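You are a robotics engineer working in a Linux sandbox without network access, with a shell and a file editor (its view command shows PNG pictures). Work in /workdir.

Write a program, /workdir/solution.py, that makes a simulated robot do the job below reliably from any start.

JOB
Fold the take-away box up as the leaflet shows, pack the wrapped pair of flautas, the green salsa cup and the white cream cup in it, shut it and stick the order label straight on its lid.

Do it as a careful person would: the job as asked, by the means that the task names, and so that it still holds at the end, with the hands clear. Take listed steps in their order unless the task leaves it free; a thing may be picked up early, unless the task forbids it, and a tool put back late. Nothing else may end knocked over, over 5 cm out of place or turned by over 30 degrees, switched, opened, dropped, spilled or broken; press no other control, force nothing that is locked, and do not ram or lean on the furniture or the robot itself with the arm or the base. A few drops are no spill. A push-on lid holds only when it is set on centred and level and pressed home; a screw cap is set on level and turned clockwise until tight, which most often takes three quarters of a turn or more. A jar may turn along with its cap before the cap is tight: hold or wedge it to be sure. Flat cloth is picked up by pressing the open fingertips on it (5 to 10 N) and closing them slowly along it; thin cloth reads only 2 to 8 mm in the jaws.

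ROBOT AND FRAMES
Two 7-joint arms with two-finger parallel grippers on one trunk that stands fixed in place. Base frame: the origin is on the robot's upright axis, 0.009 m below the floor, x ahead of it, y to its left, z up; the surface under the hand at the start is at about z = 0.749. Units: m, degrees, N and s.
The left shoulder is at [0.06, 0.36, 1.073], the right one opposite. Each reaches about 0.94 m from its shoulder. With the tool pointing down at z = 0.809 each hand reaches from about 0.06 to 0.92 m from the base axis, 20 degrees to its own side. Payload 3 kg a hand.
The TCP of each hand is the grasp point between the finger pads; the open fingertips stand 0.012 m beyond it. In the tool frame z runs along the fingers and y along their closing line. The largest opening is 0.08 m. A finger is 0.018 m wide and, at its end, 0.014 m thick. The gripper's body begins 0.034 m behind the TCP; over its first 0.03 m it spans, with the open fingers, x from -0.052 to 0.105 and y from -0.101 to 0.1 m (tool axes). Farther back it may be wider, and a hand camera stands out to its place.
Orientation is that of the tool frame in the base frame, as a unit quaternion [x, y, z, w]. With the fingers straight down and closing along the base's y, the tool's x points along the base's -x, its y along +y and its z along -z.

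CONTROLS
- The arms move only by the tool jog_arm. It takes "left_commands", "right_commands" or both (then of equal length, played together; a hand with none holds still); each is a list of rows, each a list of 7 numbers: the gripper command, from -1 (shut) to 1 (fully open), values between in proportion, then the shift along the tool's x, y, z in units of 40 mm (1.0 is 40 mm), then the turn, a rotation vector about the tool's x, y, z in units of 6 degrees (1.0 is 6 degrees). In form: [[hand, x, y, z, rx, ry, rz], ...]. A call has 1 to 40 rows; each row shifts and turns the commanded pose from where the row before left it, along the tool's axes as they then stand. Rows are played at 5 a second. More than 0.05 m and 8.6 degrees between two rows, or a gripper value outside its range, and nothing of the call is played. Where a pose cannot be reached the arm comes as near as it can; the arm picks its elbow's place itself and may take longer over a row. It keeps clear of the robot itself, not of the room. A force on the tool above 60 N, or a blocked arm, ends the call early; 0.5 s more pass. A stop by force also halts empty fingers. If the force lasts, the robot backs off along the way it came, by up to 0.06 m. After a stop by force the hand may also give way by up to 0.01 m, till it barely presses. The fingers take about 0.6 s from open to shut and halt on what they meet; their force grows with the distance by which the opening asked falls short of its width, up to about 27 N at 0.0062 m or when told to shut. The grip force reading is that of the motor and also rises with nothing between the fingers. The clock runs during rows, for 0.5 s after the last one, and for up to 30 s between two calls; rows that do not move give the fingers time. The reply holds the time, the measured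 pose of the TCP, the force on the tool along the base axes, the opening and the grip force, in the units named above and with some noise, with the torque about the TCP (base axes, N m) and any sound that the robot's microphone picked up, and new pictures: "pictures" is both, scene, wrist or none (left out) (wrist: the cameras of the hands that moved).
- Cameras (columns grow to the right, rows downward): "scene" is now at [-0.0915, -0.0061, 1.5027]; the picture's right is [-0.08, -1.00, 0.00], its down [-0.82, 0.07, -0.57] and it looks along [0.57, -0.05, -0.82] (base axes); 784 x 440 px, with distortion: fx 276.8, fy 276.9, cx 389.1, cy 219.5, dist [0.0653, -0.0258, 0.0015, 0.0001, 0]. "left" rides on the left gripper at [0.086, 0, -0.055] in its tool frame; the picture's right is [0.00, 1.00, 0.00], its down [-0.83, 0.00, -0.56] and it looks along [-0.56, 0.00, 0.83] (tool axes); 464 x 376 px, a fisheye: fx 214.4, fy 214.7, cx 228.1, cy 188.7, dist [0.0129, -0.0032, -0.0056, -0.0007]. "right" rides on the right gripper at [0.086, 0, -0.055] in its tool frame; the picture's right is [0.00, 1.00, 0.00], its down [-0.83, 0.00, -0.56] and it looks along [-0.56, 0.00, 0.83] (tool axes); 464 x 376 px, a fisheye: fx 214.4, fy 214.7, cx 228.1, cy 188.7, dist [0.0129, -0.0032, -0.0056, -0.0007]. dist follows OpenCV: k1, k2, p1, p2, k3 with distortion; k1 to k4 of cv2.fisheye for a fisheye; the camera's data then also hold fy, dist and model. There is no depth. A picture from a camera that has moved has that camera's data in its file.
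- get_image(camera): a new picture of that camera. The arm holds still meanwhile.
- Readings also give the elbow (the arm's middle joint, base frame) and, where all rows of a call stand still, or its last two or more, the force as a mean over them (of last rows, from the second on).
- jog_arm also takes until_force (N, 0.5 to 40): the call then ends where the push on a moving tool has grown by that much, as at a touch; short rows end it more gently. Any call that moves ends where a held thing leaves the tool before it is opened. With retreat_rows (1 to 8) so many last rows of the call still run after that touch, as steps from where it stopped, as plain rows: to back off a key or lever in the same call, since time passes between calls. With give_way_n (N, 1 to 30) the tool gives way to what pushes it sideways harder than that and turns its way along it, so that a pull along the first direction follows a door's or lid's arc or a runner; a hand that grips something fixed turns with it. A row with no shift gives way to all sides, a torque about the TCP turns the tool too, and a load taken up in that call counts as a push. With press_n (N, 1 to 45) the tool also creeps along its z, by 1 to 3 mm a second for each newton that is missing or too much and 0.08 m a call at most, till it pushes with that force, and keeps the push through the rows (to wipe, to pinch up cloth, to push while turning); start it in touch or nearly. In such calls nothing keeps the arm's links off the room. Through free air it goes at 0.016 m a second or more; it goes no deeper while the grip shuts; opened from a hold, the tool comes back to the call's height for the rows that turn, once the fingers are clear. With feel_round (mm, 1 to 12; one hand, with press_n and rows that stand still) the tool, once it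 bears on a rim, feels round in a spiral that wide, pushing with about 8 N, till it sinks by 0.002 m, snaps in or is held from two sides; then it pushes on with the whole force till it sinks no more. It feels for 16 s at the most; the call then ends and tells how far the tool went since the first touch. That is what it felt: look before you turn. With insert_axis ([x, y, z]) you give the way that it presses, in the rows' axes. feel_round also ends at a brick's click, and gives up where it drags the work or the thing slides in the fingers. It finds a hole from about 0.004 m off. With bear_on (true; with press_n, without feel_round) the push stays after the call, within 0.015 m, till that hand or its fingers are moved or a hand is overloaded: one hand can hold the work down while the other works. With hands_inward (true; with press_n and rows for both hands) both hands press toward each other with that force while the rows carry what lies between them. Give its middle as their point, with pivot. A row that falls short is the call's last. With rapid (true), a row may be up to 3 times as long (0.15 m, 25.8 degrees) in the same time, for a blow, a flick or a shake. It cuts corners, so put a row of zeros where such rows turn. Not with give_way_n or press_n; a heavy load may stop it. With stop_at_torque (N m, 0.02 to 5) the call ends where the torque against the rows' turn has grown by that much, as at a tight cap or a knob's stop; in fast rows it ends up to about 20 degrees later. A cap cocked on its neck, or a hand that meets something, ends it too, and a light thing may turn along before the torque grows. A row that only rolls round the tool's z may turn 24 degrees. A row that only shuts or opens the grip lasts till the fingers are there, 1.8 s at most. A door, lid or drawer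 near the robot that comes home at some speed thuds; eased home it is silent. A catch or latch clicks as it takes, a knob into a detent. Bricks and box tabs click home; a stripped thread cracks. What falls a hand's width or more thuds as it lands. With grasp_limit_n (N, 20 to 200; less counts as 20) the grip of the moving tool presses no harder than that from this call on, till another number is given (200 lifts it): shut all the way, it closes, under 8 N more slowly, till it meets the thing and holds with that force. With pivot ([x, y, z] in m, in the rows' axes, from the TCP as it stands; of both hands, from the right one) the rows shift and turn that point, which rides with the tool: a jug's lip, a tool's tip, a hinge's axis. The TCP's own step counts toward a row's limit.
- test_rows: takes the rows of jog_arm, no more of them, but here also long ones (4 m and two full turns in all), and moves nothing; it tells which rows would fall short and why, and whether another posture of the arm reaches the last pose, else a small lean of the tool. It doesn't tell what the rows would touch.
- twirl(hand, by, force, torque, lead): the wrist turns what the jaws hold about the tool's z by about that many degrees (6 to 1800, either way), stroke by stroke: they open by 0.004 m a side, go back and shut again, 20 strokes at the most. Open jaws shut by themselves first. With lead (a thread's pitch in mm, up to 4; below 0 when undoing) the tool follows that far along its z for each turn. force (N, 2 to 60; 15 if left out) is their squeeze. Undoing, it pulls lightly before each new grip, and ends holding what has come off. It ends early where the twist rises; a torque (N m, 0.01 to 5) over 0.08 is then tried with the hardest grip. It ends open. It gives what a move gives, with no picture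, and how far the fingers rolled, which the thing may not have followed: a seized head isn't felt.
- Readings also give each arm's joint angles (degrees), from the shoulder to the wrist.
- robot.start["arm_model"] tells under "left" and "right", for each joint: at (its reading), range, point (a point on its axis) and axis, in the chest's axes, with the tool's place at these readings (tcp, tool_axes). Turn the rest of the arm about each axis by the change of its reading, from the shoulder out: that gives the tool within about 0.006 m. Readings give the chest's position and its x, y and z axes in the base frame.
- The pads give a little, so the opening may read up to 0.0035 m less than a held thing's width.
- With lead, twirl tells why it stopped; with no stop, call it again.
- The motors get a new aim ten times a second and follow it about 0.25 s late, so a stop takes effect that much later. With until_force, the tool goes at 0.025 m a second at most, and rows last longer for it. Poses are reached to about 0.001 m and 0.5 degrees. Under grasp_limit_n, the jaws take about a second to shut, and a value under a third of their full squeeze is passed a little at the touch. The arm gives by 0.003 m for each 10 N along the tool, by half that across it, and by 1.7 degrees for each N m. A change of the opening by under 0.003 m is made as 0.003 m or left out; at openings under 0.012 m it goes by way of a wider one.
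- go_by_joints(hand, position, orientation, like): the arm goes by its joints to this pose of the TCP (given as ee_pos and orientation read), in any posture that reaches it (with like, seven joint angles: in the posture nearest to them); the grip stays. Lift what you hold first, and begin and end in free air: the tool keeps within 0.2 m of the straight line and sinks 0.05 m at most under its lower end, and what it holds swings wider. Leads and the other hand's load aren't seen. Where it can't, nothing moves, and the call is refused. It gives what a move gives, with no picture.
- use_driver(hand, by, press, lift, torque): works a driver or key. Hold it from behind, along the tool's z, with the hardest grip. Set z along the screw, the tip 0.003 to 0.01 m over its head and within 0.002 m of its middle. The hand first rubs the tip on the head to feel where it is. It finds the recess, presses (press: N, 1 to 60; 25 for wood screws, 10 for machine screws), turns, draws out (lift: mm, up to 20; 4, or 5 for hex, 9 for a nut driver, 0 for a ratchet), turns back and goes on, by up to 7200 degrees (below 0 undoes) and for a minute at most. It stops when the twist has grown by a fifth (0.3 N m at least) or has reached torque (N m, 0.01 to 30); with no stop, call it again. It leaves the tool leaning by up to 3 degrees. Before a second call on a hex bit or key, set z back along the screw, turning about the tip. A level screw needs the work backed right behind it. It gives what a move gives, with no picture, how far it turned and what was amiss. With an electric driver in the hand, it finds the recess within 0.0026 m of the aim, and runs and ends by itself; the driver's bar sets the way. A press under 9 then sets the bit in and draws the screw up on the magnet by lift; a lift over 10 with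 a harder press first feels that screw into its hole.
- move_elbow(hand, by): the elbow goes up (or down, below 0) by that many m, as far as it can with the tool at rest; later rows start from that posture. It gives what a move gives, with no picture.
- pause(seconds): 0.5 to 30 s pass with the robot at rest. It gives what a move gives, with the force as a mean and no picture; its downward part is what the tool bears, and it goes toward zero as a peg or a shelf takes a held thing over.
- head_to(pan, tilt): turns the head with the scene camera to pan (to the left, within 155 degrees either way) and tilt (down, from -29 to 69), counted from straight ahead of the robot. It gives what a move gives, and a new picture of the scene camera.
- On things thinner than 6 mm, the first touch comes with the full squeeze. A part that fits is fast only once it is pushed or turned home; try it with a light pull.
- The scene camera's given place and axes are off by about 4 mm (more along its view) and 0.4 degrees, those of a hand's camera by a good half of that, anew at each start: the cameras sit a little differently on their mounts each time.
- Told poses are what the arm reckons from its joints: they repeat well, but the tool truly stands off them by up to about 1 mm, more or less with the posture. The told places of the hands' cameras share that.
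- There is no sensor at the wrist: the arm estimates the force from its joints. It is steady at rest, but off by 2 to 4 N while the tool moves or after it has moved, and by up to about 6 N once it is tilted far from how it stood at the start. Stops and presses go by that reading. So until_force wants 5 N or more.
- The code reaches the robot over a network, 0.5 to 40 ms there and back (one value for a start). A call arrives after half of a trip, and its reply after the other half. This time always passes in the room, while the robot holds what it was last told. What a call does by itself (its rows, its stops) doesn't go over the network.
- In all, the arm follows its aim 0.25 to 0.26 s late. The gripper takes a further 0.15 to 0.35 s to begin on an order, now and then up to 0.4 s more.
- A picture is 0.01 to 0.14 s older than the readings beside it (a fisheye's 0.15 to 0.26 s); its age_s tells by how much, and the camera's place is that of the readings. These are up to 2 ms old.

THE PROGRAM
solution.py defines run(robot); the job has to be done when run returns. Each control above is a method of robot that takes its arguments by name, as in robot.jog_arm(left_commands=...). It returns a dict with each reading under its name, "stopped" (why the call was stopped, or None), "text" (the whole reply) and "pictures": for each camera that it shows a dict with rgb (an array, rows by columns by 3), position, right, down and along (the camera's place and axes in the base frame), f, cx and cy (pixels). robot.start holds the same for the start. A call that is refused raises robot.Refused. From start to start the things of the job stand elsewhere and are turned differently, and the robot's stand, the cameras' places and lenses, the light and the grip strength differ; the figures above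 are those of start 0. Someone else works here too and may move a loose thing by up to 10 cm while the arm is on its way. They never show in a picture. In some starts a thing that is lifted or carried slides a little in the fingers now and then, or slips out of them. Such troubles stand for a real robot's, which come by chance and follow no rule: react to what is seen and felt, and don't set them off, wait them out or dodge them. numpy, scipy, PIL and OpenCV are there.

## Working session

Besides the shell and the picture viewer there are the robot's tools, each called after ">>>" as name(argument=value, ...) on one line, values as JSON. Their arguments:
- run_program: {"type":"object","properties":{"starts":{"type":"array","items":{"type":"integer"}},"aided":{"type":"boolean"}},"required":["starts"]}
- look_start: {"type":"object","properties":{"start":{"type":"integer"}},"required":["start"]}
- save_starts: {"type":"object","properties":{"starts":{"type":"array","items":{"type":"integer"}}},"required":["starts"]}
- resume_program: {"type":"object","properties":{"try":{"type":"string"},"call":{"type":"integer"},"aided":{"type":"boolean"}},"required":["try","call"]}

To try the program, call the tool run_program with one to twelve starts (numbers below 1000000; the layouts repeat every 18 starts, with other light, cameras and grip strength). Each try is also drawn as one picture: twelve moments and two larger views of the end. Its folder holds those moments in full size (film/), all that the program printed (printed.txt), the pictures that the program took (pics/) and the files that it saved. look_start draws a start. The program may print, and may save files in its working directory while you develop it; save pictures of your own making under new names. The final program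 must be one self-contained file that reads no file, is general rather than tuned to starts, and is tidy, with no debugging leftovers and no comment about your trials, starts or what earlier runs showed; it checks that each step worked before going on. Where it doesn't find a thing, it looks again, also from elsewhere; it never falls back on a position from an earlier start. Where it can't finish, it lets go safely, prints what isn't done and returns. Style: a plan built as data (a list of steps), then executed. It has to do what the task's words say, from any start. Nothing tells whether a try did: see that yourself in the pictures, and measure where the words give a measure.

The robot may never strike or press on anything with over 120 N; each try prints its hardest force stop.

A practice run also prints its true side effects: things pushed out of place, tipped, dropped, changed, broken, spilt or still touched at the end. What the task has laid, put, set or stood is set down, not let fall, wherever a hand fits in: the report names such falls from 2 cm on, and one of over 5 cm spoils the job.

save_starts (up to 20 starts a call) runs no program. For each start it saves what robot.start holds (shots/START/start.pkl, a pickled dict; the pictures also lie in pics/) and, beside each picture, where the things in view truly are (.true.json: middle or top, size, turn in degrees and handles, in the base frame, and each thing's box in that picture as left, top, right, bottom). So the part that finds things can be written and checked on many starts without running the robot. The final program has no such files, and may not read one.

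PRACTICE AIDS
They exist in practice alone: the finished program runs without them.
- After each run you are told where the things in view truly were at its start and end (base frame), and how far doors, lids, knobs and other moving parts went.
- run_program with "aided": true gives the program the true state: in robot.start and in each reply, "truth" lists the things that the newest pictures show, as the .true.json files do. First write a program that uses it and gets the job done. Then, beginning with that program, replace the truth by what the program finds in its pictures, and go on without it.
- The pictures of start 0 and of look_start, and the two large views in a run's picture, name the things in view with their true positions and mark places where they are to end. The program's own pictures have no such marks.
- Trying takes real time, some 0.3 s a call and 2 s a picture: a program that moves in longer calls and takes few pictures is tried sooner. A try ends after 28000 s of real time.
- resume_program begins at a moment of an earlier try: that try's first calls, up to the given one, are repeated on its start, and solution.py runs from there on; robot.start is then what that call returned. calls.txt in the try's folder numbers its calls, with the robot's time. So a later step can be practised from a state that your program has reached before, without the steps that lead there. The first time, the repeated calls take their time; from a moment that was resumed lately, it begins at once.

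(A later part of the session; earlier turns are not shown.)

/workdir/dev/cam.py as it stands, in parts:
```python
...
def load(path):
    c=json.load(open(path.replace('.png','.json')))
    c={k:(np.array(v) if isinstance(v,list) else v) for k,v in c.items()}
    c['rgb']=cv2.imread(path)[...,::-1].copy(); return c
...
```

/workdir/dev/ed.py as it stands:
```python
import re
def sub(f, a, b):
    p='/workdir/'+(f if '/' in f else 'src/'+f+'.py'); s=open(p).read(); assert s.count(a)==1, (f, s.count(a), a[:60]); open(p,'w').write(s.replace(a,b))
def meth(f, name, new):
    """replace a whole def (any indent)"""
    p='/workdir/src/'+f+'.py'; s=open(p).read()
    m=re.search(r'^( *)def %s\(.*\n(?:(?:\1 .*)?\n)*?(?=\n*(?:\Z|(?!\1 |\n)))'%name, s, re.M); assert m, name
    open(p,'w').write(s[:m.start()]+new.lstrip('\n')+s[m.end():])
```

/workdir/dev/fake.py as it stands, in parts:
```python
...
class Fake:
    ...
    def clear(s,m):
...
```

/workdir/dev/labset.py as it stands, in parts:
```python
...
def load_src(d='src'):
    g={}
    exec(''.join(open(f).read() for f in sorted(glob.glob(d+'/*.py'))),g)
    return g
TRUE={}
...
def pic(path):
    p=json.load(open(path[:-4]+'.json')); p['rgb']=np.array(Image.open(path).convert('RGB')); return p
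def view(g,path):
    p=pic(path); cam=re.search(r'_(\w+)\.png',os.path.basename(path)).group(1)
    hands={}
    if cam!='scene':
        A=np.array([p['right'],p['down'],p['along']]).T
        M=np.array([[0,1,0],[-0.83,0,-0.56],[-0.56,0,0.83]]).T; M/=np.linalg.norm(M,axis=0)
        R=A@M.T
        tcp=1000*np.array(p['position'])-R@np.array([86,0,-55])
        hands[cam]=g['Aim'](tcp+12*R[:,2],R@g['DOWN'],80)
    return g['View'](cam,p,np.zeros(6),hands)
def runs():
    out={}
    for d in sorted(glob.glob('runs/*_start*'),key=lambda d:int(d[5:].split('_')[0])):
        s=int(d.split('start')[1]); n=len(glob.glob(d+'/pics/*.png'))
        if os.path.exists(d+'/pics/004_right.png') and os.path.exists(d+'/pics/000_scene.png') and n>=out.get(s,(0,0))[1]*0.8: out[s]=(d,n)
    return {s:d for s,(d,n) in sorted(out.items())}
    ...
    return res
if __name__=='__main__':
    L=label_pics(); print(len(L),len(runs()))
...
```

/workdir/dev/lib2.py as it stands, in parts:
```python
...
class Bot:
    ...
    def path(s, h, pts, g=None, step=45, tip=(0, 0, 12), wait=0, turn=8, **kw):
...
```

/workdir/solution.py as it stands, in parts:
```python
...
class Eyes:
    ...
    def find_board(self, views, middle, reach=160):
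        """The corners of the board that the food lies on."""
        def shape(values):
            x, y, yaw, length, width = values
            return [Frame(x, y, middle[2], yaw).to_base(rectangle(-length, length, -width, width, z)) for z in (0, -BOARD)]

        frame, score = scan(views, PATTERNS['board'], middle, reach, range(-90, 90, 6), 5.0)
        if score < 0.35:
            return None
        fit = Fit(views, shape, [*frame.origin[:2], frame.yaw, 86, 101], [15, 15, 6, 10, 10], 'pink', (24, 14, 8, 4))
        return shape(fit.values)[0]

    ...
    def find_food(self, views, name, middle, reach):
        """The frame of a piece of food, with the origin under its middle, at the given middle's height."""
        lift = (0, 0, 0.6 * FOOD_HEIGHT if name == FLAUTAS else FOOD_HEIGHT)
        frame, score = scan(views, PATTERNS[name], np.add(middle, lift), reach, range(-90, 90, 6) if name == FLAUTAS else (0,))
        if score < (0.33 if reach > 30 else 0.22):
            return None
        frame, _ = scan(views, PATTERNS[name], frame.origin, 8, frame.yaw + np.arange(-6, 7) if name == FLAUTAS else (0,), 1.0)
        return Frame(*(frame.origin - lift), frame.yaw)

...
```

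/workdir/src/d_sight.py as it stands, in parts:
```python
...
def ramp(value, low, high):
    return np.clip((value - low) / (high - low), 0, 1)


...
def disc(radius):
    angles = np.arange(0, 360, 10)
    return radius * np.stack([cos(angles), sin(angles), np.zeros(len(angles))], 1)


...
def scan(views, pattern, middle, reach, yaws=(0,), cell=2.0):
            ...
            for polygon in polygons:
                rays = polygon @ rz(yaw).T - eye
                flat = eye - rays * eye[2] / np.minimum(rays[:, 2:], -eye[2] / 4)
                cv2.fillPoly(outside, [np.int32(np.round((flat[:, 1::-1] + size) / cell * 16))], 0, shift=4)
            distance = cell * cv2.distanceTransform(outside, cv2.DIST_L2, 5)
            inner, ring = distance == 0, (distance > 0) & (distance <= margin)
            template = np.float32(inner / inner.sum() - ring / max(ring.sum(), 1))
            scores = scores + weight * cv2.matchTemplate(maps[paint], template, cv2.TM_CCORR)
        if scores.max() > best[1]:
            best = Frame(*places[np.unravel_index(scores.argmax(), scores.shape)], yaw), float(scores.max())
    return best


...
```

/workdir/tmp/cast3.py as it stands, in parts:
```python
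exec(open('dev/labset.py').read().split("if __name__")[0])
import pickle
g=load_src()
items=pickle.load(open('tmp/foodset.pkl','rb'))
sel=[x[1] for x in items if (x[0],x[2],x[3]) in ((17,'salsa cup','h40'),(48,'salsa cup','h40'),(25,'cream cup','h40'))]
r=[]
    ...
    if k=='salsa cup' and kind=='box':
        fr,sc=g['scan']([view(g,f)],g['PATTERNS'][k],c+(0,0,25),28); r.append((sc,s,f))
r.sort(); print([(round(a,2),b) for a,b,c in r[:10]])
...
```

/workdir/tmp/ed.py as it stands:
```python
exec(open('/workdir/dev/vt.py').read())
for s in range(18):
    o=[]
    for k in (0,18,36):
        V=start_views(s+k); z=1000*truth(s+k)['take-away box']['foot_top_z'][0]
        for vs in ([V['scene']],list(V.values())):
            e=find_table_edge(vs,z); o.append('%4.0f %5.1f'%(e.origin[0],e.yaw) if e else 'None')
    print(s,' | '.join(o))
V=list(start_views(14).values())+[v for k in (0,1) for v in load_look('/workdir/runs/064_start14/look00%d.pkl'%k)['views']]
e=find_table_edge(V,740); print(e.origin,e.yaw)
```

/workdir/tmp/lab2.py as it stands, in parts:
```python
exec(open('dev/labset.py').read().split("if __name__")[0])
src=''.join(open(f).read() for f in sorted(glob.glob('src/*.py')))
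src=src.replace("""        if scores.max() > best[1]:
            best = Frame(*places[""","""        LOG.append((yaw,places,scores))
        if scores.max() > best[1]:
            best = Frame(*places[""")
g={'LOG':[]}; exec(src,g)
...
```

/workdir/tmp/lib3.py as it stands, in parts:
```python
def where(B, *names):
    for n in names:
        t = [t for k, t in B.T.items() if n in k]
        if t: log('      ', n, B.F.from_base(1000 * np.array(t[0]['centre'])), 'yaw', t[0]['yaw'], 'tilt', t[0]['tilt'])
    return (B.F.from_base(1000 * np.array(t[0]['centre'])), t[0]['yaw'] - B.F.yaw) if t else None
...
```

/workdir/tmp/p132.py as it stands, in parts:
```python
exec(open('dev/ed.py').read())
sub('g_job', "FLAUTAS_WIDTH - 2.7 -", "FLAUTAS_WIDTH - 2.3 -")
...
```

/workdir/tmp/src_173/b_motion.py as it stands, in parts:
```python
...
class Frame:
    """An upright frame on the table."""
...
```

View /workdir/tmp/v_cast3.png

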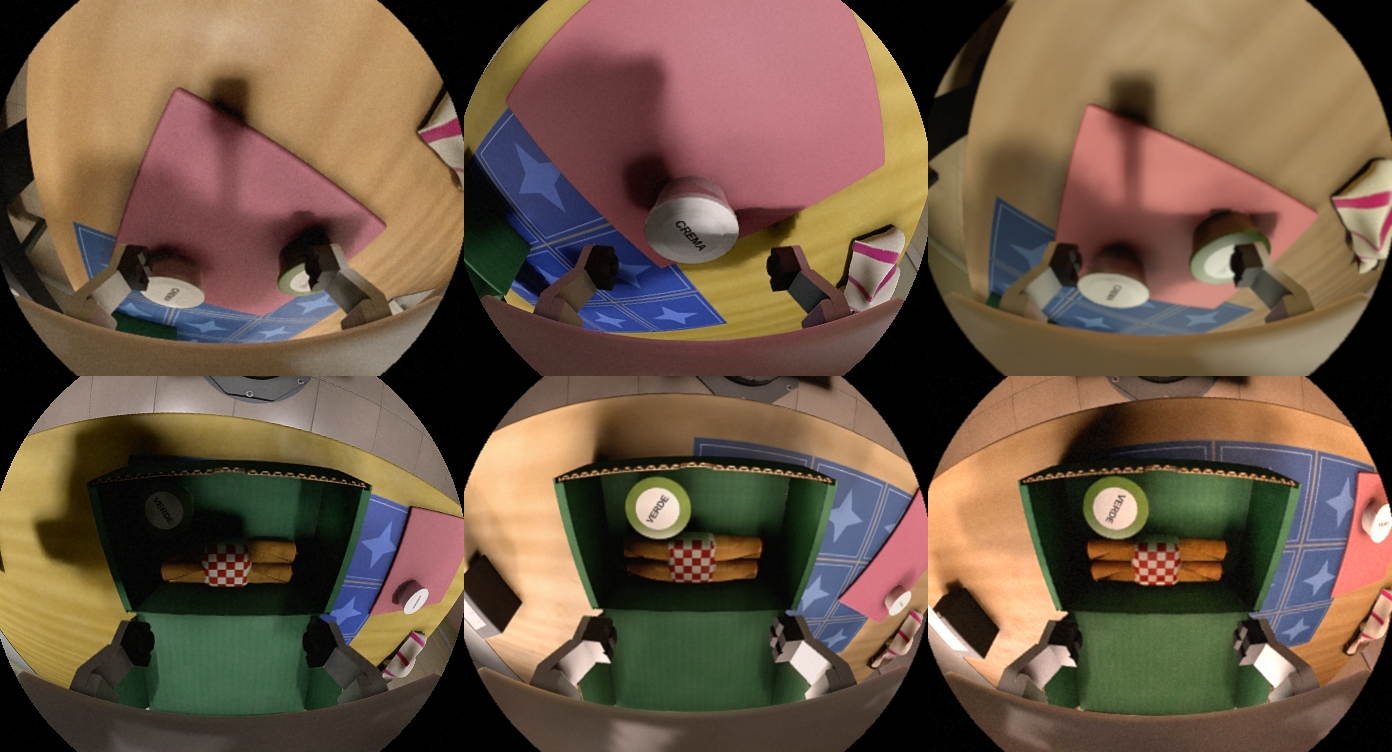

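```bash
cd /workdir && cat > tmp/cast4.py <<'EOF'
exec(open('dev/labset.py').read().split("if __name__")[0])
import pickle
g=load_src(); ramp=g['ramp']; disc=g['disc']
items=[x for x in pickle.load(open('tmp/foodset.pkl','rb')) if x[3]=='box']
g['PAINTS']['ungreen']=lambda r,gg,b: ramp(r/gg,0.55,1.0)
g['PAINTS']['ungreen2']=lambda r,gg,b: ramp((r-3)/(gg-3),0.55,1.0)
g['PAINTS']['logr']=lambda r,gg,b: np.log(r)/np.log(259)
D=[disc(27)]
P={'old':None,'u':[('ungreen',D,9,1.0)],'u2':[('ungreen2',D,9,1.0)],'logr':[('logr',D,9,2.0)],'u+logr':[('ungreen2',D,9,0.5),('logr',D,9,1.5)],
   'old+logr':[('logr',D,9,1.0)]}
for k in ('salsa cup','cream cup'):
  res={n:[] for n in P}
  for s,f,name,kind,c,yaw in items:
    if name!=k: continue
    fs=[f]
    if k=='salsa cup':
        al=sorted(glob.glob(os.path.dirname(f)+'/*_left.png')); i=al.index(f)
        if i+2<len(al) and np.linalg.norm(np.subtract(pic(al[i+2])['position'],pic(f)['position']))<0.003: fs.append(al[i+2])
    for j,f in enumerate(fs):
      v=[view(g,f)]
      for n,p in P.items():
        p=g['PATTERNS'][k] if p is None else g['PATTERNS'][k]+p if n.startswith('old') else p
        fr,sc=g['scan'](v,p,c+(0,-18*j,25),28); fr,_=g['scan'](v,p,fr.origin,8,(0,),1.0)
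        if n=='old': ref=fr
        false=g['scan'](v,p,c+(0,64,25),28)[1] if j==1 else 0
        res[n].append((sc,false,*(fr.origin-ref.origin)[:2],s))
  for n,r in res.items():
    r=np.array(r)
    print(k,n,len(r),'true',np.round(np.percentile(r[:,0],[0,2,10,50]),2),'false',np.round(np.percentile(r[:,1],[75,95,100]),2),'shift',np.round(np.median(r[:,2:4],0),1),np.round(np.percentile(np.abs(r[:,3]),95),1),[(int(x[4]),int(x[2]),int(x[3])) for x in r if np.abs(x[2:4]).max()>6][:12])
EOF
time python tmp/cast4.py
```

```text
salsa cup old 169 true [0.24 0.29 0.4  0.53] false [0.   0.06 0.08] shift [0. 0.] 0.0 []
salsa cup u 169 true [0.12 0.15 0.18 0.23] false [0.1  0.15 0.19] shift [4. 5.] 9.0 [(1, 6, 9), (2, 6, 8), (3, -8, -4), (4, 10, 8), (5, -10, 6), (7, 9, 6), (9, -7, 0), (11, -8, -2), (14, -7, 7), (15, 7, 9), (18, -9, -1), (19, -9, -4)]
salsa cup u2 169 true [0.12 0.17 0.2  0.26] false [0.1  0.16 0.18] shift [2. 4.] 9.0 [(1, 6, 9), (2, 6, 8), (3, -7, -1), (4, 9, 8), (5, -9, 6), (7, 9, 6), (9, -7, 0), (11, -8, -2), (14, -7, 7), (15, 7, 8), (18, -9, -1), (19, -9, -4)]
salsa cup logr 169 true [0.17 0.19 0.3  0.46] false [0.18 0.23 0.29] shift [1. 0.] 2.6 [(82, -8, 4), (82, -9, 5), (100, -7, 6)]
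salsa cup u+logr 169 true [0.21 0.25 0.3  0.43] false [0.13 0.17 0.21] shift [1. 1.] 5.0 [(5, 7, 3), (21, -8, -3), (25, -8, -6), (31, -9, -1), (38, -7, 3), (38, -9, 0), (43, 7, 6), (46, -7, 4), (46, -8, -2), (49, -7, 2), (61, 8, 4), (64, 8, 5)]
salsa cup old+logr 169 true [0.33 0.48 0.58 0.76] false [0.   0.09 0.16] shift [0. 0.] 1.0 []
cream cup old 109 true [0.51 0.52 0.67 0.82] false [0. 0. 0.] shift [0. 0.] 0.0 []
cream cup u 109 true [0.25 0.27 0.31 0.4 ] false [0. 0. 0.] shift [-2.  0.] 3.0 [(0, -8, -5), (9, -8, -2), (12, -8, -1), (18, -9, -3), (30, -10, -4), (42, -9, -2), (44, -10, -3), (48, -9, -1), (50, -7, -2), (54, -7, -2), (56, -8, 0), (63, -8, -2)]
cream cup u2 109 true [0.27 0.3  0.34 0.44] false [0. 0. 0.] shift [-2.  0.] 2.6 [(0, -8, -5), (9, -8, -2), (12, -7, -2), (18, -9, -3), (30, -9, -4), (42, -9, -2), (44, -9, -2), (48, -9, -1), (50, -7, -2), (56, -8, 0), (63, -8, -1), (70, -7, 1)]
cream cup logr 109 true [0.44 0.46 0.5  0.56] false [0. 0. 0.] shift [-1.  0.] 2.6 []
cream cup u+logr 109 true [0.46 0.48 0.55 0.64] false [0. 0. 0.] shift [-1.  0.] 2.0 []
cream cup old+logr 109 true [0.78 0.79 0.94 1.1 ] false [0. 0. 0.] shift [0. 0.] 1.0 []
real	0m13.650s
user	0m13.359s
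sys	0m0.376s
```

```bash
cd /workdir && cat > tmp/cast5.py <<'EOF'
exec(open('dev/labset.py').read().split("if __name__")[0])
import pickle,collections
src=''.join(open(f).read() for f in sorted(glob.glob('src/*.py')))
src=src.replace("""        if scores.max() > best[1]:
            best = Frame(*places[""","""        LOG.append((yaw,places,scores))
        if scores.max() > best[1]:
            best = Frame(*places[""")
g={'LOG':[]}; exec(src,g); ramp=g['ramp']; disc=g['disc']
items=[x for x in pickle.load(open('tmp/foodset.pkl','rb')) if x[2]!='flautas']
g['PAINTS']['bright']=lambda r,gg,b: np.log(np.minimum(r,gg))/np.log(259)
D=[disc(27)]
res=collections.defaultdict(list)
for s,f,k,kind,c,yaw in items:
    if (s,k,kind) in ((17,'salsa cup','h40'),(48,'salsa cup','h40')): continue
    reach={'far':190,'search':190,'h110':130,'h40':130,'gone':15,'box':28}[kind]
    v=[view(g,f)]
    for w in (0,1.0):
        p=g['PATTERNS'][k]+[('bright',D,9,w)]
        g['LOG'].clear()
        fr,sc=g['scan'](v,p,c+(0,0,25),reach)
        _,pl,S=g['LOG'][0]; false=np.where(np.linalg.norm(pl[...,:2]-c[:2],axis=-1)>45,S,-9).max()
        fr,_=g['scan'](v,p,fr.origin,8,(0,),1.0)
        if w==0: ref=fr
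        res[k,kind,w].append((sc,false,np.linalg.norm(fr.origin-ref.origin),s,np.linalg.norm(fr.origin[:2]-c[:2])))
for k,r in sorted(res.items()):
    r=np.array(r)
    print(*k,'true',np.round(np.percentile(r[:,0],[0,3,50,100]),2),'false',np.round(np.percentile(r[:,1],[50,95,100]),2),'margin',np.round(np.percentile(r[:,0]-r[:,1],[0,3]),2),'shift',np.round(np.percentile(r[:,2],[90,100]),1),'err',np.round(r[:,4].clip(0,8).mean(),2))
EOF
time python tmp/cast5.py
```

```text
cream cup box 0 true [0.51 0.54 0.82 0.98] false [-9. -9. -9.] margin [9.51 9.54] shift [0. 0.] err 3.52
cream cup box 1.0 true [0.78 0.8  1.11 1.27] false [-9. -9. -9.] margin [9.78 9.8 ] shift [1.  3.2] err 3.51
cream cup far 0 true [0.32 0.4  0.77 0.86] false [0.31 0.46 0.5 ] margin [0.   0.19] shift [0. 0.] err 2.3
cream cup far 1.0 true [0.43 0.53 0.9  1.01] false [0.39 0.56 0.63] margin [0.   0.22] shift [1.  1.4] err 2.3
cream cup gone 0 true [0.01 0.01 0.02 0.06] false [-9. -9. -9.] margin [9.01 9.01] shift [0. 0.] err 8.0
cream cup gone 1.0 true [0.01 0.02 0.04 0.11] false [-9. -9. -9.] margin [9.01 9.02] shift [17.1 36.7] err 8.0
cream cup h110 0 true [0.58 0.62 0.8  0.92] false [0.15 0.33 0.37] margin [0.35 0.42] shift [0. 0.] err 2.37
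cream cup h110 1.0 true [0.72 0.76 0.94 1.06] false [0.25 0.42 0.49] margin [0.37 0.42] shift [1.  2.8] err 2.4
cream cup h40 0 true [0.39 0.45 0.68 0.86] false [0.14 0.3  0.37] margin [0.2  0.26] shift [0. 0.] err 2.96
cream cup h40 1.0 true [0.5  0.58 0.82 1.  ] false [0.26 0.41 0.48] margin [0.19 0.26] shift [1.  2.8] err 2.95
cream cup search 0 true [0.51 0.6  0.78 0.9 ] false [0.22 0.46 0.52] margin [0.23 0.31] shift [0. 0.] err 2.32
cream cup search 1.0 true [0.64 0.74 0.91 1.07] false [0.32 0.57 0.65] margin [0.15 0.29] shift [1. 2.] err 2.32
salsa cup box 0 true [0.26 0.32 0.56 0.79] false [-9. -9. -9.] margin [9.26 9.32] shift [0. 0.] err 5.13
salsa cup box 1.0 true [0.34 0.53 0.79 1.04] false [-9. -9. -9.] margin [9.34 9.53] shift [1.  1.4] err 5.18
salsa cup far 0 true [0.49 0.58 0.74 0.98] false [0.24 0.29 0.35] margin [0.32 0.34] shift [0. 0.] err 2.39
salsa cup far 1.0 true [0.6  0.64 0.82 1.07] false [0.32 0.4  0.5 ] margin [0.3  0.32] shift [0.3 1. ] err 2.39
salsa cup gone 0 true [0.01 0.01 0.03 0.07] false [-9. -9. -9.] margin [9.01 9.01] shift [0. 0.] err 8.0
salsa cup gone 1.0 true [0.02 0.02 0.06 0.11] false [-9. -9. -9.] margin [9.02 9.02] shift [13.4 28.1] err 8.0
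salsa cup h110 0 true [0.67 0.7  0.86 1.05] false [0.22 0.29 0.32] margin [0.39 0.44] shift [0. 0.] err 2.32
salsa cup h110 1.0 true [0.76 0.81 1.   1.18] false [0.32 0.4  0.44] margin [0.41 0.47] shift [1.  1.4] err 2.33
salsa cup h40 0 true [0.43 0.54 0.7  0.97] false [0.21 0.29 0.39] margin [0.2  0.26] shift [0. 0.] err 2.85
salsa cup h40 1.0 true [0.59 0.64 0.83 1.13] false [0.33 0.46 0.52] margin [0.21 0.25] shift [1.  1.4] err 2.84
salsa cup search 0 true [0.58 0.64 0.84 1.03] false [0.23 0.29 0.32] margin [0.35 0.4 ] shift [0. 0.] err 2.26
salsa cup search 1.0 true [0.63 0.72 0.94 1.13] false [0.31 0.38 0.47] margin [0.33 0.38] shift [0. 1.] err 2.24
real	1m0.295s
user	0m58.700s
sys	0m1.735s
```

```bash
cd /workdir && python - <<'EOF'
exec(open('dev/ed.py').read())
sub('e_find',"(0.33 if reach > 30 else 0.22)","(0.33 if reach > 30 else 0.16)")
sub('e_find',"""range(-90, 90, 6), 5.0)
        if score < 0.35:""","""range(-90, 90, 6), 5.0)
        if score < 0.25:""")
EOF
cat src/*.py > solution.py && python -m py_compile solution.py && rm -rf tmp/src_174 && cp -r src tmp/src_174 && diff -r tmp/src_173 src | grep '^[<>]'
```

```text
<     'grey': lambda r, g, b: ramp(greyness(r + 25, g + 25, b + 25), 0.68, 0.9),
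>     'cool': lambda r, g, b: ramp(np.log((b + 25) / (r + 25)), -0.7, 0.4),
<     'label': [('grey', [LABEL, FEEDER, FEEDER - (0, 0, FEEDER_HEIGHT)], 30, 0.5), ('light', [LABEL], 14, 1.0)],
>     'label': [('cool', [LABEL, FEEDER, FEEDER - (0, 0, FEEDER_HEIGHT)], 30, 1.0), ('light', [LABEL], 14, 1.0)],
<         if score < 0.35:
>         if score < 0.25:
<         if score < (0.33 if reach > 30 else 0.22):
>         if score < (0.33 if reach > 30 else 0.16):
<         if score < 0.35:
>         if score < 0.32:
```

>>> run_program(starts=[119,114,115,116,118,120,122,125,126,127,128,129])

```text
start 119: the program ran to its end; ended at 754 s after 507 calls; force stops 0; side effects: none; picture: runs/174_start119/film.png
truly, at the start (base frame, m): take-away box middle [0.479, 0.01, 0.746], turned -138.0 degrees; wrapped pair of flautas middle [0.495, 0.356, 0.766], turned -100.0 degrees; take-away box inside top [0.482, 0.007, 0.748], turned -138.0 degrees; green salsa cup middle [0.403, 0.411, 0.766], turned -100.0 degrees; white cream cup middle [0.39, 0.335, 0.766], turned -100.0 degrees; order label middle [0.518, -0.478, 0.82], turned -58.0 degrees; pink prep board middle [0.438, 0.366, 0.749], turned -100.0 degrees; striped tortilla cloth middle [0.698, 0.458, 0.763], its own corners [[0.804, 0.424, 0.749], [0.751, 0.503, 0.752], [0.65, 0.429, 0.752], [0.735, 0.455, 0.767]], 19% lying open; take-away box lid middle [0.603, -0.127, 0.746], turned to 0.0 degrees (shut 90.0, open 0.0); take-away box back wall middle [0.542, -0.059, 0.746], turned to -0.0 degrees (shut 90.0, open 0.0); take-away box left lid wing middle [0.685, -0.054, 0.746], turned to 0.0 degrees (shut 90.0, open 0.0); take-away box right lid wing middle [0.521, -0.202, 0.746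], turned to 0.0 degrees (shut 90.0, open 0.0); take-away box tuck flap middle [0.661, -0.193, 0.746], turned to -0.0 degrees (shut 90.0, open 0.0); take-away box left front ear middle [0.509, 0.16, 0.746], turned to -0.0 degrees (shut 90.0, open 0.0); take-away box left back ear middle [0.632, 0.023, 0.746], turned to 0.0 degrees (shut 90.0, open 0.0); take-away box right back ear middle [0.45, -0.14, 0.746], turned to 0.0 degrees (shut 90.0, open 0.0)
truly, at the end (base frame, m): order label middle [0.464, -0.058, 0.809], turned -88.0 degrees; take-away box right wall top middle [0.464, -0.115, 0.809], turned to 89.2 degrees (shut 90.0, open 0.0); take-away box lid middle [0.462, -0.02, 0.807], turned to 91.5 degrees (shut 90.0, open 0.0); take-away box left wall top middle [0.457, 0.075, 0.809], turned to 89.4 degrees (shut 90.0, open 0.0); take-away box back wall middle [0.522, -0.018, 0.778], turned to 90.7 degrees (shut 90.0, open 0.0); take-away box right outer wall middle [0.465, -0.119, 0.778], turned to 89.6 degrees (shut 90.0, open 0.0); take-away box right lid wing middle [0.465, -0.108, 0.783], turned to 89.1 degrees (shut 90.0, open 0.0); take-away box right inner wall middle [0.464, -0.112, 0.778], turned to 90.1 degrees (shut 90.0, open 0.0); take-away box left inner wall middle [0.457, 0.071, 0.778], turned to 89.9 degrees (shut 90.0, open 0.0); take-away box left outer wall middle [0.457, 0.078, 0.778], turned to 89.6 degrees (shut 90.0, open 0.0); take-away box tuck flap middle [0.402, -0.022, 0.776], turned to 88.1 degrees (shut 90.0, open 0.0); take-away box front wall middle [0.399, -0.023, 0.777], turned to 89.4 degrees (shut 90.0, open 0.0); label feeder middle [0.54, -0.464, 0.782], turned -58.0 degrees; pink prep board middle [0.438, 0.366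, 0.749], turned -100.0 degrees; box leaflet middle [0.935, -0.122, 0.877], turned -91.0 degrees
truly, parts that move: take-away box lid turns from 90 (shut) to 0 (open) degrees: 0 at the start, -99.7 to 91.5 on the way, 91.5 at the end; take-away box back wall turns from 90 (shut) to 0 (open) degrees: -0 at the start, -0 to 135.4 on the way, 90.7 at the end; take-away box left lid wing turns from 90 (shut) to 0 (open) degrees: 0 at the start, -4.1 to 145 on the way, 89.1 at the end; take-away box right lid wing turns from 90 (shut) to 0 (open) degrees: 0 at the start, -0.3 to 145.6 on the way, 89.1 at the end; take-away box tuck flap turns from 90 (shut) to 0 (open) degrees: -0 at the start, -0 to 124.3 on the way, 88.1 at the end; take-away box left front ear turns from 90 (shut) to 0 (open) degrees: -0 at the start, -0 to 140.7 on the way, 89.5 at the end; take-away box left back ear turns from 90 (shut) to 0 (open) degrees: 0 at the start, 0 to 136.5 on the way, 89.5 at the end; take-away box right back ear turns from 90 (shut) to 0 (open) degrees: 0 at the start, -0.1 to 130.4 on the way, 89.5 at the end
The box is folded, packed, shut and labelled.

start 114: the program ran to its end; ended at 767 s after 514 calls; force stops 0; side effects: none; picture: runs/174_start114/film.png
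truly, at the start (base frame, m): take-away box middle [0.438, -0.119, 0.732], turned -45.0 degrees; wrapped pair of flautas middle [0.424, 0.421, 0.753], turned -25.0 degrees; take-away box inside top [0.44, -0.116, 0.734], turned -45.0 degrees; green salsa cup middle [0.351, 0.355, 0.752], turned -25.0 degrees; white cream cup middle [0.421, 0.323, 0.752], turned -25.0 degrees; order label middle [0.381, -0.426, 0.806], turned -105.0 degrees; take-away box right inner wall middle [0.58, -0.258, 0.732], turned to 0.0 degrees (shut 90.0, open 0.0); take-away box right wall top middle [0.555, -0.234, 0.732], turned to 0.0 degrees (shut 90.0, open 0.0); take-away box right back ear middle [0.589, -0.139, 0.732], turned to 0.0 degrees (shut 90.0, open 0.0); take-away box right outer wall middle [0.53, -0.21, 0.732], turned to 0.0 degrees (shut 90.0, open 0.0); take-away box right lid wing middle [0.646, -0.064, 0.732], turned to 0.0 degrees (shut 90.0, open 0.0); box leaflet middle [0.855, -0.06, 0.864], turned -82.0 degrees; take-away box right front ear middle [0.461, -0.27, 0.732], turned to -0.0 degrees (shut 90.0, open 0.0); striped tortilla cloth middle [0.652, 0.457, 0.749], its own corners [[0.755, 0.413, 0.735], [0.709, 0.497, 0.738], [0.602, 0.433, 0.739], [0.689, 0.45, 0.753]], 19% lying open; take-away box back wall middle [0.503, -0.052, 0.732], turned to -0.0 degrees (shut 90.0, open 0.0); pink prep board middle [0.402, 0.374, 0.735], turned -25.0 degrees
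truly, at the end (base frame, m): order label middle [0.441, 0.035, 0.795], turned -88.0 degrees; take-away box right wall top middle [0.441, -0.024, 0.796], turned to 82.6 degrees (shut 90.0, open 0.0); take-away box lid middle [0.438, 0.071, 0.793], turned to 91.5 degrees (shut 90.0, open 0.0); take-away box left wall top middle [0.435, 0.166, 0.796], turned to 89.6 degrees (shut 90.0, open 0.0); take-away box back wall middle [0.499, 0.073, 0.764], turned to 90.7 degrees (shut 90.0, open 0.0); take-away box right outer wall middle [0.441, -0.027, 0.764], turned to 89.6 degrees (shut 90.0, open 0.0); take-away box right lid wing middle [0.441, -0.016, 0.77], turned to 89.1 degrees (shut 90.0, open 0.0); take-away box right inner wall middle [0.44, -0.02, 0.765], turned to 96.7 degrees (shut 90.0, open 0.0); take-away box left inner wall middle [0.435, 0.163, 0.765], turned to 89.7 degrees (shut 90.0, open 0.0); take-away box left outer wall middle [0.435, 0.17, 0.764], turned to 89.6 degrees (shut 90.0, open 0.0); take-away box tuck flap middle [0.379, 0.069, 0.763], turned to 88.1 degrees (shut 90.0, open 0.0); take-away box front wall middle [0.376, 0.069, 0.764], turned to 89.4 degrees (shut 90.0, open 0.0); label feeder middle [0.406, -0.433, 0.768], turned -105.0 degrees; pink prep board middle [0.402, 0.374, 0.735], turned -25.0 degrees; box leaflet middle [0.855, -0.06, 0.864], turned -82.0 degrees; striped tortilla cloth middle [0.652, 0.457, 0.749], its own corners [[0.755, 0.413, 0.735], [0.709, 0.497, 0.738], [0.602, 0.433, 0.739], [0.689, 0.45, 0.753]], 19% lying open
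truly, parts that move: take-away box right inner wall turns from 90 (shut) to 0 (open) degrees: 0 at the start, -0.1 to 117.3 on the way, 96.7 at the end; take-away box right wall top turns from 90 (shut) to 0 (open) degrees: 0 at the start, -0.1 to 99.2 on the way, 82.6 at the end; take-away box right back ear turns from 90 (shut) to 0 (open) degrees: 0 at the start, 0 to 132.5 on the way, 89.6 at the end; take-away box right outer wall turns from 90 (shut) to 0 (open) degrees: 0 at the start, -0.1 to 91 on the way, 89.6 at the end; take-away box right lid wing turns from 90 (shut) to 0 (open) degrees: 0 at the start, 0 to 146.4 on the way, 89.1 at the end; take-away box right front ear turns from 90 (shut) to 0 (open) degrees: -0 at the start, -0 to 143.4 on the way, 89.5 at the end; take-away box back wall turns from 90 (shut) to 0 (open) degrees: -0 at the start, -0 to 135.2 on the way, 90.7 at the end; take-away box front wall turns from 90 (shut) to 0 (open) degrees: 0 at the start, -14 to 90.2 on the way, 89.4 at the end
The box is folded, packed, shut and labelled.

start 115: the program ran to its end; ended at 768 s after 509 calls; force stops 0; side effects: none; picture: runs/174_start115/film.png
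truly, at the start (base frame, m): take-away box middle [0.571, -0.103, 0.742], turned -148.0 degrees; wrapped pair of flautas middle [0.519, 0.273, 0.761], turned 2.0 degrees; take-away box inside top [0.573, -0.106, 0.743], turned -148.0 degrees; green salsa cup middle [0.48, 0.174, 0.761], turned 2.0 degrees; white cream cup middle [0.565, 0.177, 0.761], turned 2.0 degrees; order label middle [0.439, -0.562, 0.815], turned -115.0 degrees; pink prep board middle [0.521, 0.217, 0.744], turned 2.0 degrees; take-away box right back ear middle [0.515, -0.245, 0.742], turned to 0.0 degrees (shut 90.0, open 0.0); take-away box right outer wall middle [0.46, -0.171, 0.742], turned to 0.0 degrees (shut 90.0, open 0.0); take-away box right wall top middle [0.431, -0.189, 0.742], turned to 0.0 degrees (shut 90.0, open 0.0); take-away box right lid wing middle [0.574, -0.318, 0.742], turned to 0.0 degrees (shut 90.0, open 0.0); take-away box back wall middle [0.62, -0.182, 0.742], turned to -0.0 degrees (shut 90.0, open 0.0); take-away box right inner wall middle [0.401, -0.207, 0.742], turned to 0.0 degrees (shut 90.0, open 0.0); take-away box lid middle [0.668, -0.26, 0.742], turned to 0.0 degrees (shut 90.0, open 0.0); take-away box left front ear middle [0.627, 0.04, 0.742], turned to -0.0 degrees (shut 90.0, open 0.0); take-away box right front ear middle [0.419, -0.089, 0.742], turned to -0.0 degrees (shut 90.0, open 0.0)
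truly, at the end (base frame, m): order label middle [0.486, -0.06, 0.804], turned -91.0 degrees; take-away box right wall top middle [0.485, -0.118, 0.805], turned to 83.4 degrees (shut 90.0, open 0.0); take-away box lid middle [0.486, -0.023, 0.802], turned to 91.5 degrees (shut 90.0, open 0.0); take-away box left wall top middle [0.486, 0.072, 0.805], turned to 88.8 degrees (shut 90.0, open 0.0); take-away box back wall middle [0.547, -0.023, 0.773], turned to 90.7 degrees (shut 90.0, open 0.0); take-away box right outer wall middle [0.485, -0.122, 0.773], turned to 89.6 degrees (shut 90.0, open 0.0); take-away box right lid wing middle [0.486, -0.111, 0.779], turned to 89.1 degrees (shut 90.0, open 0.0); take-away box right inner wall middle [0.485, -0.115, 0.774], turned to 95.9 degrees (shut 90.0, open 0.0); take-away box left inner wall middle [0.486, 0.068, 0.774], turned to 90.5 degrees (shut 90.0, open 0.0); take-away box left outer wall middle [0.486, 0.075, 0.773], turned to 89.6 degrees (shut 90.0, open 0.0); take-away box front wall middle [0.424, -0.023, 0.773], turned to 89.4 degrees (shut 90.0, open 0.0); pink prep board middle [0.521, 0.217, 0.744], turned 2.0 degrees; label feeder middle [0.462, -0.573, 0.778], turned -115.0 degrees; striped tortilla cloth middle [0.804, 0.313, 0.758], its own corners [[0.905, 0.265, 0.744], [0.863, 0.35, 0.747], [0.753, 0.291, 0.748], [0.841, 0.305, 0.763]], 19% lying open
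truly, parts that move: take-away box right back ear turns from 90 (shut) to 0 (open) degrees: 0 at the start, 0 to 133 on the way, 89.6 at the end; take-away box right outer wall turns from 90 (shut) to 0 (open) degrees: 0 at the start, 0 to 90.6 on the way, 89.6 at the end; take-away box right wall top turns from 90 (shut) to 0 (open) degrees: 0 at the start, 0 to 98.7 on the way, 83.4 at the end; take-away box right lid wing turns from 90 (shut) to 0 (open) degrees: 0 at the start, 0 to 145.9 on the way, 89.1 at the end; take-away box back wall turns from 90 (shut) to 0 (open) degrees: -0 at the start, -0 to 135.4 on the way, 90.7 at the end; take-away box right inner wall turns from 90 (shut) to 0 (open) degrees: 0 at the start, 0 to 116.4 on the way, 95.9 at the end; take-away box lid turns from 90 (shut) to 0 (open) degrees: 0 at the start, -99.8 to 91.5 on the way, 91.5 at the end; take-away box left front ear turns from 90 (shut) to 0 (open) degrees: -0 at the start, -0 to 140.7 on the way, 89.5 at the end
The box is folded, packed, shut and labelled.

start 116: the program ran to its end; ended at 753 s after 508 calls; force stops 0; side effects: none; picture: runs/174_start116/film.png
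truly, at the start (base frame, m): take-away box middle [0.448, -0.156, 0.75], turned -39.0 degrees; wrapped pair of flautas middle [0.579, 0.287, 0.77], turned -91.0 degrees; take-away box inside top [0.45, -0.153, 0.752], turned -39.0 degrees; green salsa cup middle [0.479, 0.327, 0.769], turned -91.0 degrees; white cream cup middle [0.479, 0.25, 0.769], turned -91.0 degrees; order label middle [0.404, -0.467, 0.824], turned -87.0 degrees; pink prep board middle [0.521, 0.288, 0.753], turned -91.0 degrees; striped tortilla cloth middle [0.722, 0.422, 0.767], its own corners [[0.824, 0.377, 0.753], [0.78, 0.461, 0.756], [0.671, 0.399, 0.757], [0.759, 0.415, 0.771]], 19% lying open; take-away box right wall top middle [0.577, -0.259, 0.75], turned to 0.0 degrees (shut 90.0, open 0.0); take-away box right inner wall middle [0.604, -0.281, 0.75], turned to 0.0 degrees (shut 90.0, open 0.0); take-away box right outer wall middle [0.55, -0.238, 0.75], turned to 0.0 degrees (shut 90.0, open 0.0); take-away box tuck flap middle [0.618, 0.056, 0.75], turned to -0.0 degrees (shut 90.0, open 0.0); take-away box right front ear middle [0.486, -0.304, 0.75], turned to -0.0 degrees (shut 90.0, open 0.0); take-away box right back ear middle [0.601, -0.161, 0.75], turned to 0.0 degrees (shut 90.0, open 0.0); take-away box left lid wing middle [0.477, 0.057, 0.75], turned to 0.0 degrees (shut 90.0, open 0.0); label feeder middle [0.43, -0.466, 0.786], turned -87.0 degrees
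truly, at the end (base frame, m): order label middle [0.452, -0.011, 0.813], turned -90.0 degrees; take-away box right wall top middle [0.452, -0.072, 0.814], turned to 85.5 degrees (shut 90.0, open 0.0); take-away box lid middle [0.452, 0.023, 0.811], turned to 91.5 degrees (shut 90.0, open 0.0); take-away box left wall top middle [0.451, 0.119, 0.814], turned to 83.4 degrees (shut 90.0, open 0.0); take-away box back wall middle [0.512, 0.024, 0.782], turned to 90.7 degrees (shut 90.0, open 0.0); take-away box right outer wall middle [0.452, -0.075, 0.782], turned to 89.6 degrees (shut 90.0, open 0.0); take-away box right lid wing middle [0.453, -0.064, 0.788], turned to 89.1 degrees (shut 90.0, open 0.0); take-away box right inner wall middle [0.452, -0.068, 0.783], turned to 93.8 degrees (shut 90.0, open 0.0); take-away box left inner wall middle [0.451, 0.115, 0.783], turned to 96.0 degrees (shut 90.0, open 0.0); take-away box left outer wall middle [0.451, 0.122, 0.782], turned to 89.6 degrees (shut 90.0, open 0.0); take-away box tuck flap middle [0.393, 0.023, 0.781], turned to 88.1 degrees (shut 90.0, open 0.0); take-away box front wall middle [0.39, 0.023, 0.782], turned to 89.4 degrees (shut 90.0, open 0.0); pink prep board middle [0.521, 0.288, 0.753], turned -91.0 degrees; label feeder middle [0.43, -0.466, 0.786], turned -87.0 degrees; box leaflet middle [0.877, -0.166, 0.882], turned -100.0 degrees
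truly, parts that move: take-away box right wall top turns from 90 (shut) to 0 (open) degrees: 0 at the start, 0 to 99.2 on the way, 85.5 at the end; take-away box right inner wall turns from 90 (shut) to 0 (open) degrees: 0 at the start, 0 to 118.4 on the way, 93.8 at the end; take-away box right outer wall turns from 90 (shut) to 0 (open) degrees: 0 at the start, -0.1 to 90.7 on the way, 89.6 at the end; take-away box tuck flap turns from 90 (shut) to 0 (open) degrees: -0 at the start, -0 to 124.2 on the way, 88.1 at the end; take-away box right front ear turns from 90 (shut) to 0 (open) degrees: -0 at the start, -0 to 141 on the way, 89.5 at the end; take-away box right back ear turns from 90 (shut) to 0 (open) degrees: 0 at the start, 0 to 131.9 on the way, 89.5 at the end; take-away box left lid wing turns from 90 (shut) to 0 (open) degrees: 0 at the start, -3.5 to 146.7 on the way, 89.1 at the end; take-away box front wall turns from 90 (shut) to 0 (open) degrees: 0 at the start, -13.7 to 90 on the way, 89.4 at the end
The box is folded, packed, shut and labelled.

start 118: the program ran to its end; ended at 750 s after 503 calls; force stops 0; side effects: none; picture: runs/174_start118/film.png
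truly, at the start (base frame, m): take-away box middle [0.503, -0.11, 0.74], turned -121.0 degrees; wrapped pair of flautas middle [0.575, 0.246, 0.759], turned -94.0 degrees; take-away box inside top [0.506, -0.112, 0.742], turned -121.0 degrees; green salsa cup middle [0.479, 0.291, 0.758], turned -94.0 degrees; white cream cup middle [0.474, 0.216, 0.758], turned -94.0 degrees; order label middle [0.492, -0.474, 0.814], turned -126.0 degrees; pink prep board middle [0.518, 0.25, 0.743], turned -94.0 degrees; take-away box left inner wall middle [0.607, 0.06, 0.74], turned to 0.0 degrees (shut 90.0, open 0.0); take-away box left wall top middle [0.589, 0.031, 0.74], turned to 0.0 degrees (shut 90.0, open 0.0); take-away box left front ear middle [0.489, 0.043, 0.74], turned to -0.0 degrees (shut 90.0, open 0.0); take-away box right lid wing middle [0.604, -0.301, 0.74], turned to 0.0 degrees (shut 90.0, open 0.0); take-away box left outer wall middle [0.571, 0.001, 0.74], turned to 0.0 degrees (shut 90.0, open 0.0); take-away box lid middle [0.66, -0.206, 0.74], turned to -0.0 degrees (shut 90.0, open 0.0); take-away box tuck flap middle [0.735, -0.252, 0.74], turned to -0.0 degrees (shut 90.0, open 0.0); take-away box right back ear middle [0.518, -0.262, 0.74], turned to 0.0 degrees (shut 90.0, open 0.0); striped tortilla cloth middle [0.728, 0.415, 0.757], its own corners [[0.834, 0.378, 0.743], [0.783, 0.459, 0.745], [0.68, 0.388, 0.746], [0.766, 0.411, 0.761]], 19% lying open
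truly, at the end (base frame, m): order label middle [0.453, -0.056, 0.803], turned -89.0 degrees; take-away box right wall top middle [0.454, -0.115, 0.803], turned to 89.8 degrees (shut 90.0, open 0.0); take-away box lid middle [0.453, -0.02, 0.801], turned to 91.5 degrees (shut 90.0, open 0.0); take-away box left wall top middle [0.45, 0.075, 0.803], turned to 91.3 degrees (shut 90.0, open 0.0); take-away box back wall middle [0.513, -0.018, 0.772], turned to 90.7 degrees (shut 90.0, open 0.0); take-away box right outer wall middle [0.454, -0.118, 0.772], turned to 89.6 degrees (shut 90.0, open 0.0); take-away box right lid wing middle [0.455, -0.107, 0.777], turned to 89.1 degrees (shut 90.0, open 0.0); take-away box right inner wall middle [0.454, -0.111, 0.772], turned to 89.5 degrees (shut 90.0, open 0.0); take-away box left inner wall middle [0.45, 0.072, 0.772], turned to 88.1 degrees (shut 90.0, open 0.0); take-away box left outer wall middle [0.45, 0.079, 0.772], turned to 89.6 degrees (shut 90.0, open 0.0); take-away box tuck flap middle [0.393, -0.021, 0.77], turned to 88.1 degrees (shut 90.0, open 0.0); take-away box front wall middle [0.39, -0.021, 0.771], turned to 89.4 degrees (shut 90.0, open 0.0); label feeder middle [0.513, -0.489, 0.776], turned -126.0 degrees; pink prep board middle [0.518, 0.252, 0.743], turned -94.0 degrees
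truly, parts that move: take-away box left inner wall turns from 90 (shut) to 0 (open) degrees: 0 at the start, 0 to 108.7 on the way, 88.1 at the end; take-away box left wall top turns from 90 (shut) to 0 (open) degrees: 0 at the start, 0 to 99.3 on the way, 91.3 at the end; take-away box left front ear turns from 90 (shut) to 0 (open) degrees: -0 at the start, -0 to 141.8 on the way, 89.5 at the end; take-away box right lid wing turns from 90 (shut) to 0 (open) degrees: 0 at the start, 0 to 147.2 on the way, 89.1 at the end; take-away box left outer wall turns from 90 (shut) to 0 (open) degrees: 0 at the start, -1 to 90.4 on the way, 89.6 at the end; take-away box lid turns from 90 (shut) to 0 (open) degrees: -0 at the start, -100.8 to 91.5 on the way, 91.5 at the end; take-away box tuck flap turns from 90 (shut) to 0 (open) degrees: -0 at the start, -0 to 124.6 on the way, 88.1 at the end; take-away box right back ear turns from 90 (shut) to 0 (open) degrees: 0 at the start, 0 to 130.6 on the way, 89.5 at the end
The box is folded, packed, shut and labelled.

start 120: the program ran to its end; ended at 749 s after 507 calls; force stops 0; side effects: none; picture: runs/174_start120/film.png
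truly, at the start (base frame, m): take-away box middle [0.587, -0.03, 0.735], turned -119.0 degrees; wrapped pair of flautas middle [0.617, 0.378, 0.754], turned -74.0 degrees; take-away box inside top [0.591, -0.032, 0.736], turned -119.0 degrees; green salsa cup middle [0.517, 0.39, 0.754], turned -74.0 degrees; white cream cup middle [0.538, 0.314, 0.754], turned -74.0 degrees; order label middle [0.573, -0.389, 0.809], turned -72.0 degrees; take-away box right wall top middle [0.507, -0.175, 0.735], turned to 0.0 degrees (shut 90.0, open 0.0); take-away box right outer wall middle [0.524, -0.144, 0.735], turned to 0.0 degrees (shut 90.0, open 0.0); pink prep board middle [0.565, 0.363, 0.737], turned -74.0 degrees; take-away box right inner wall middle [0.491, -0.205, 0.735], turned to 0.0 degrees (shut 90.0, open 0.0); take-away box right front ear middle [0.448, -0.093, 0.735], turned to -0.0 degrees (shut 90.0, open 0.0); take-away box right back ear middle [0.608, -0.182, 0.735], turned to 0.0 degrees (shut 90.0, open 0.0); take-away box front wall middle [0.506, 0.014, 0.735], turned to 0.0 degrees (shut 90.0, open 0.0); take-away box back wall middle [0.669, -0.075, 0.735], turned to -0.0 degrees (shut 90.0, open 0.0); take-away box right lid wing middle [0.696, -0.217, 0.735], turned to 0.0 degrees (shut 90.0, open 0.0); label feeder middle [0.597, -0.381, 0.771], turned -72.0 degrees
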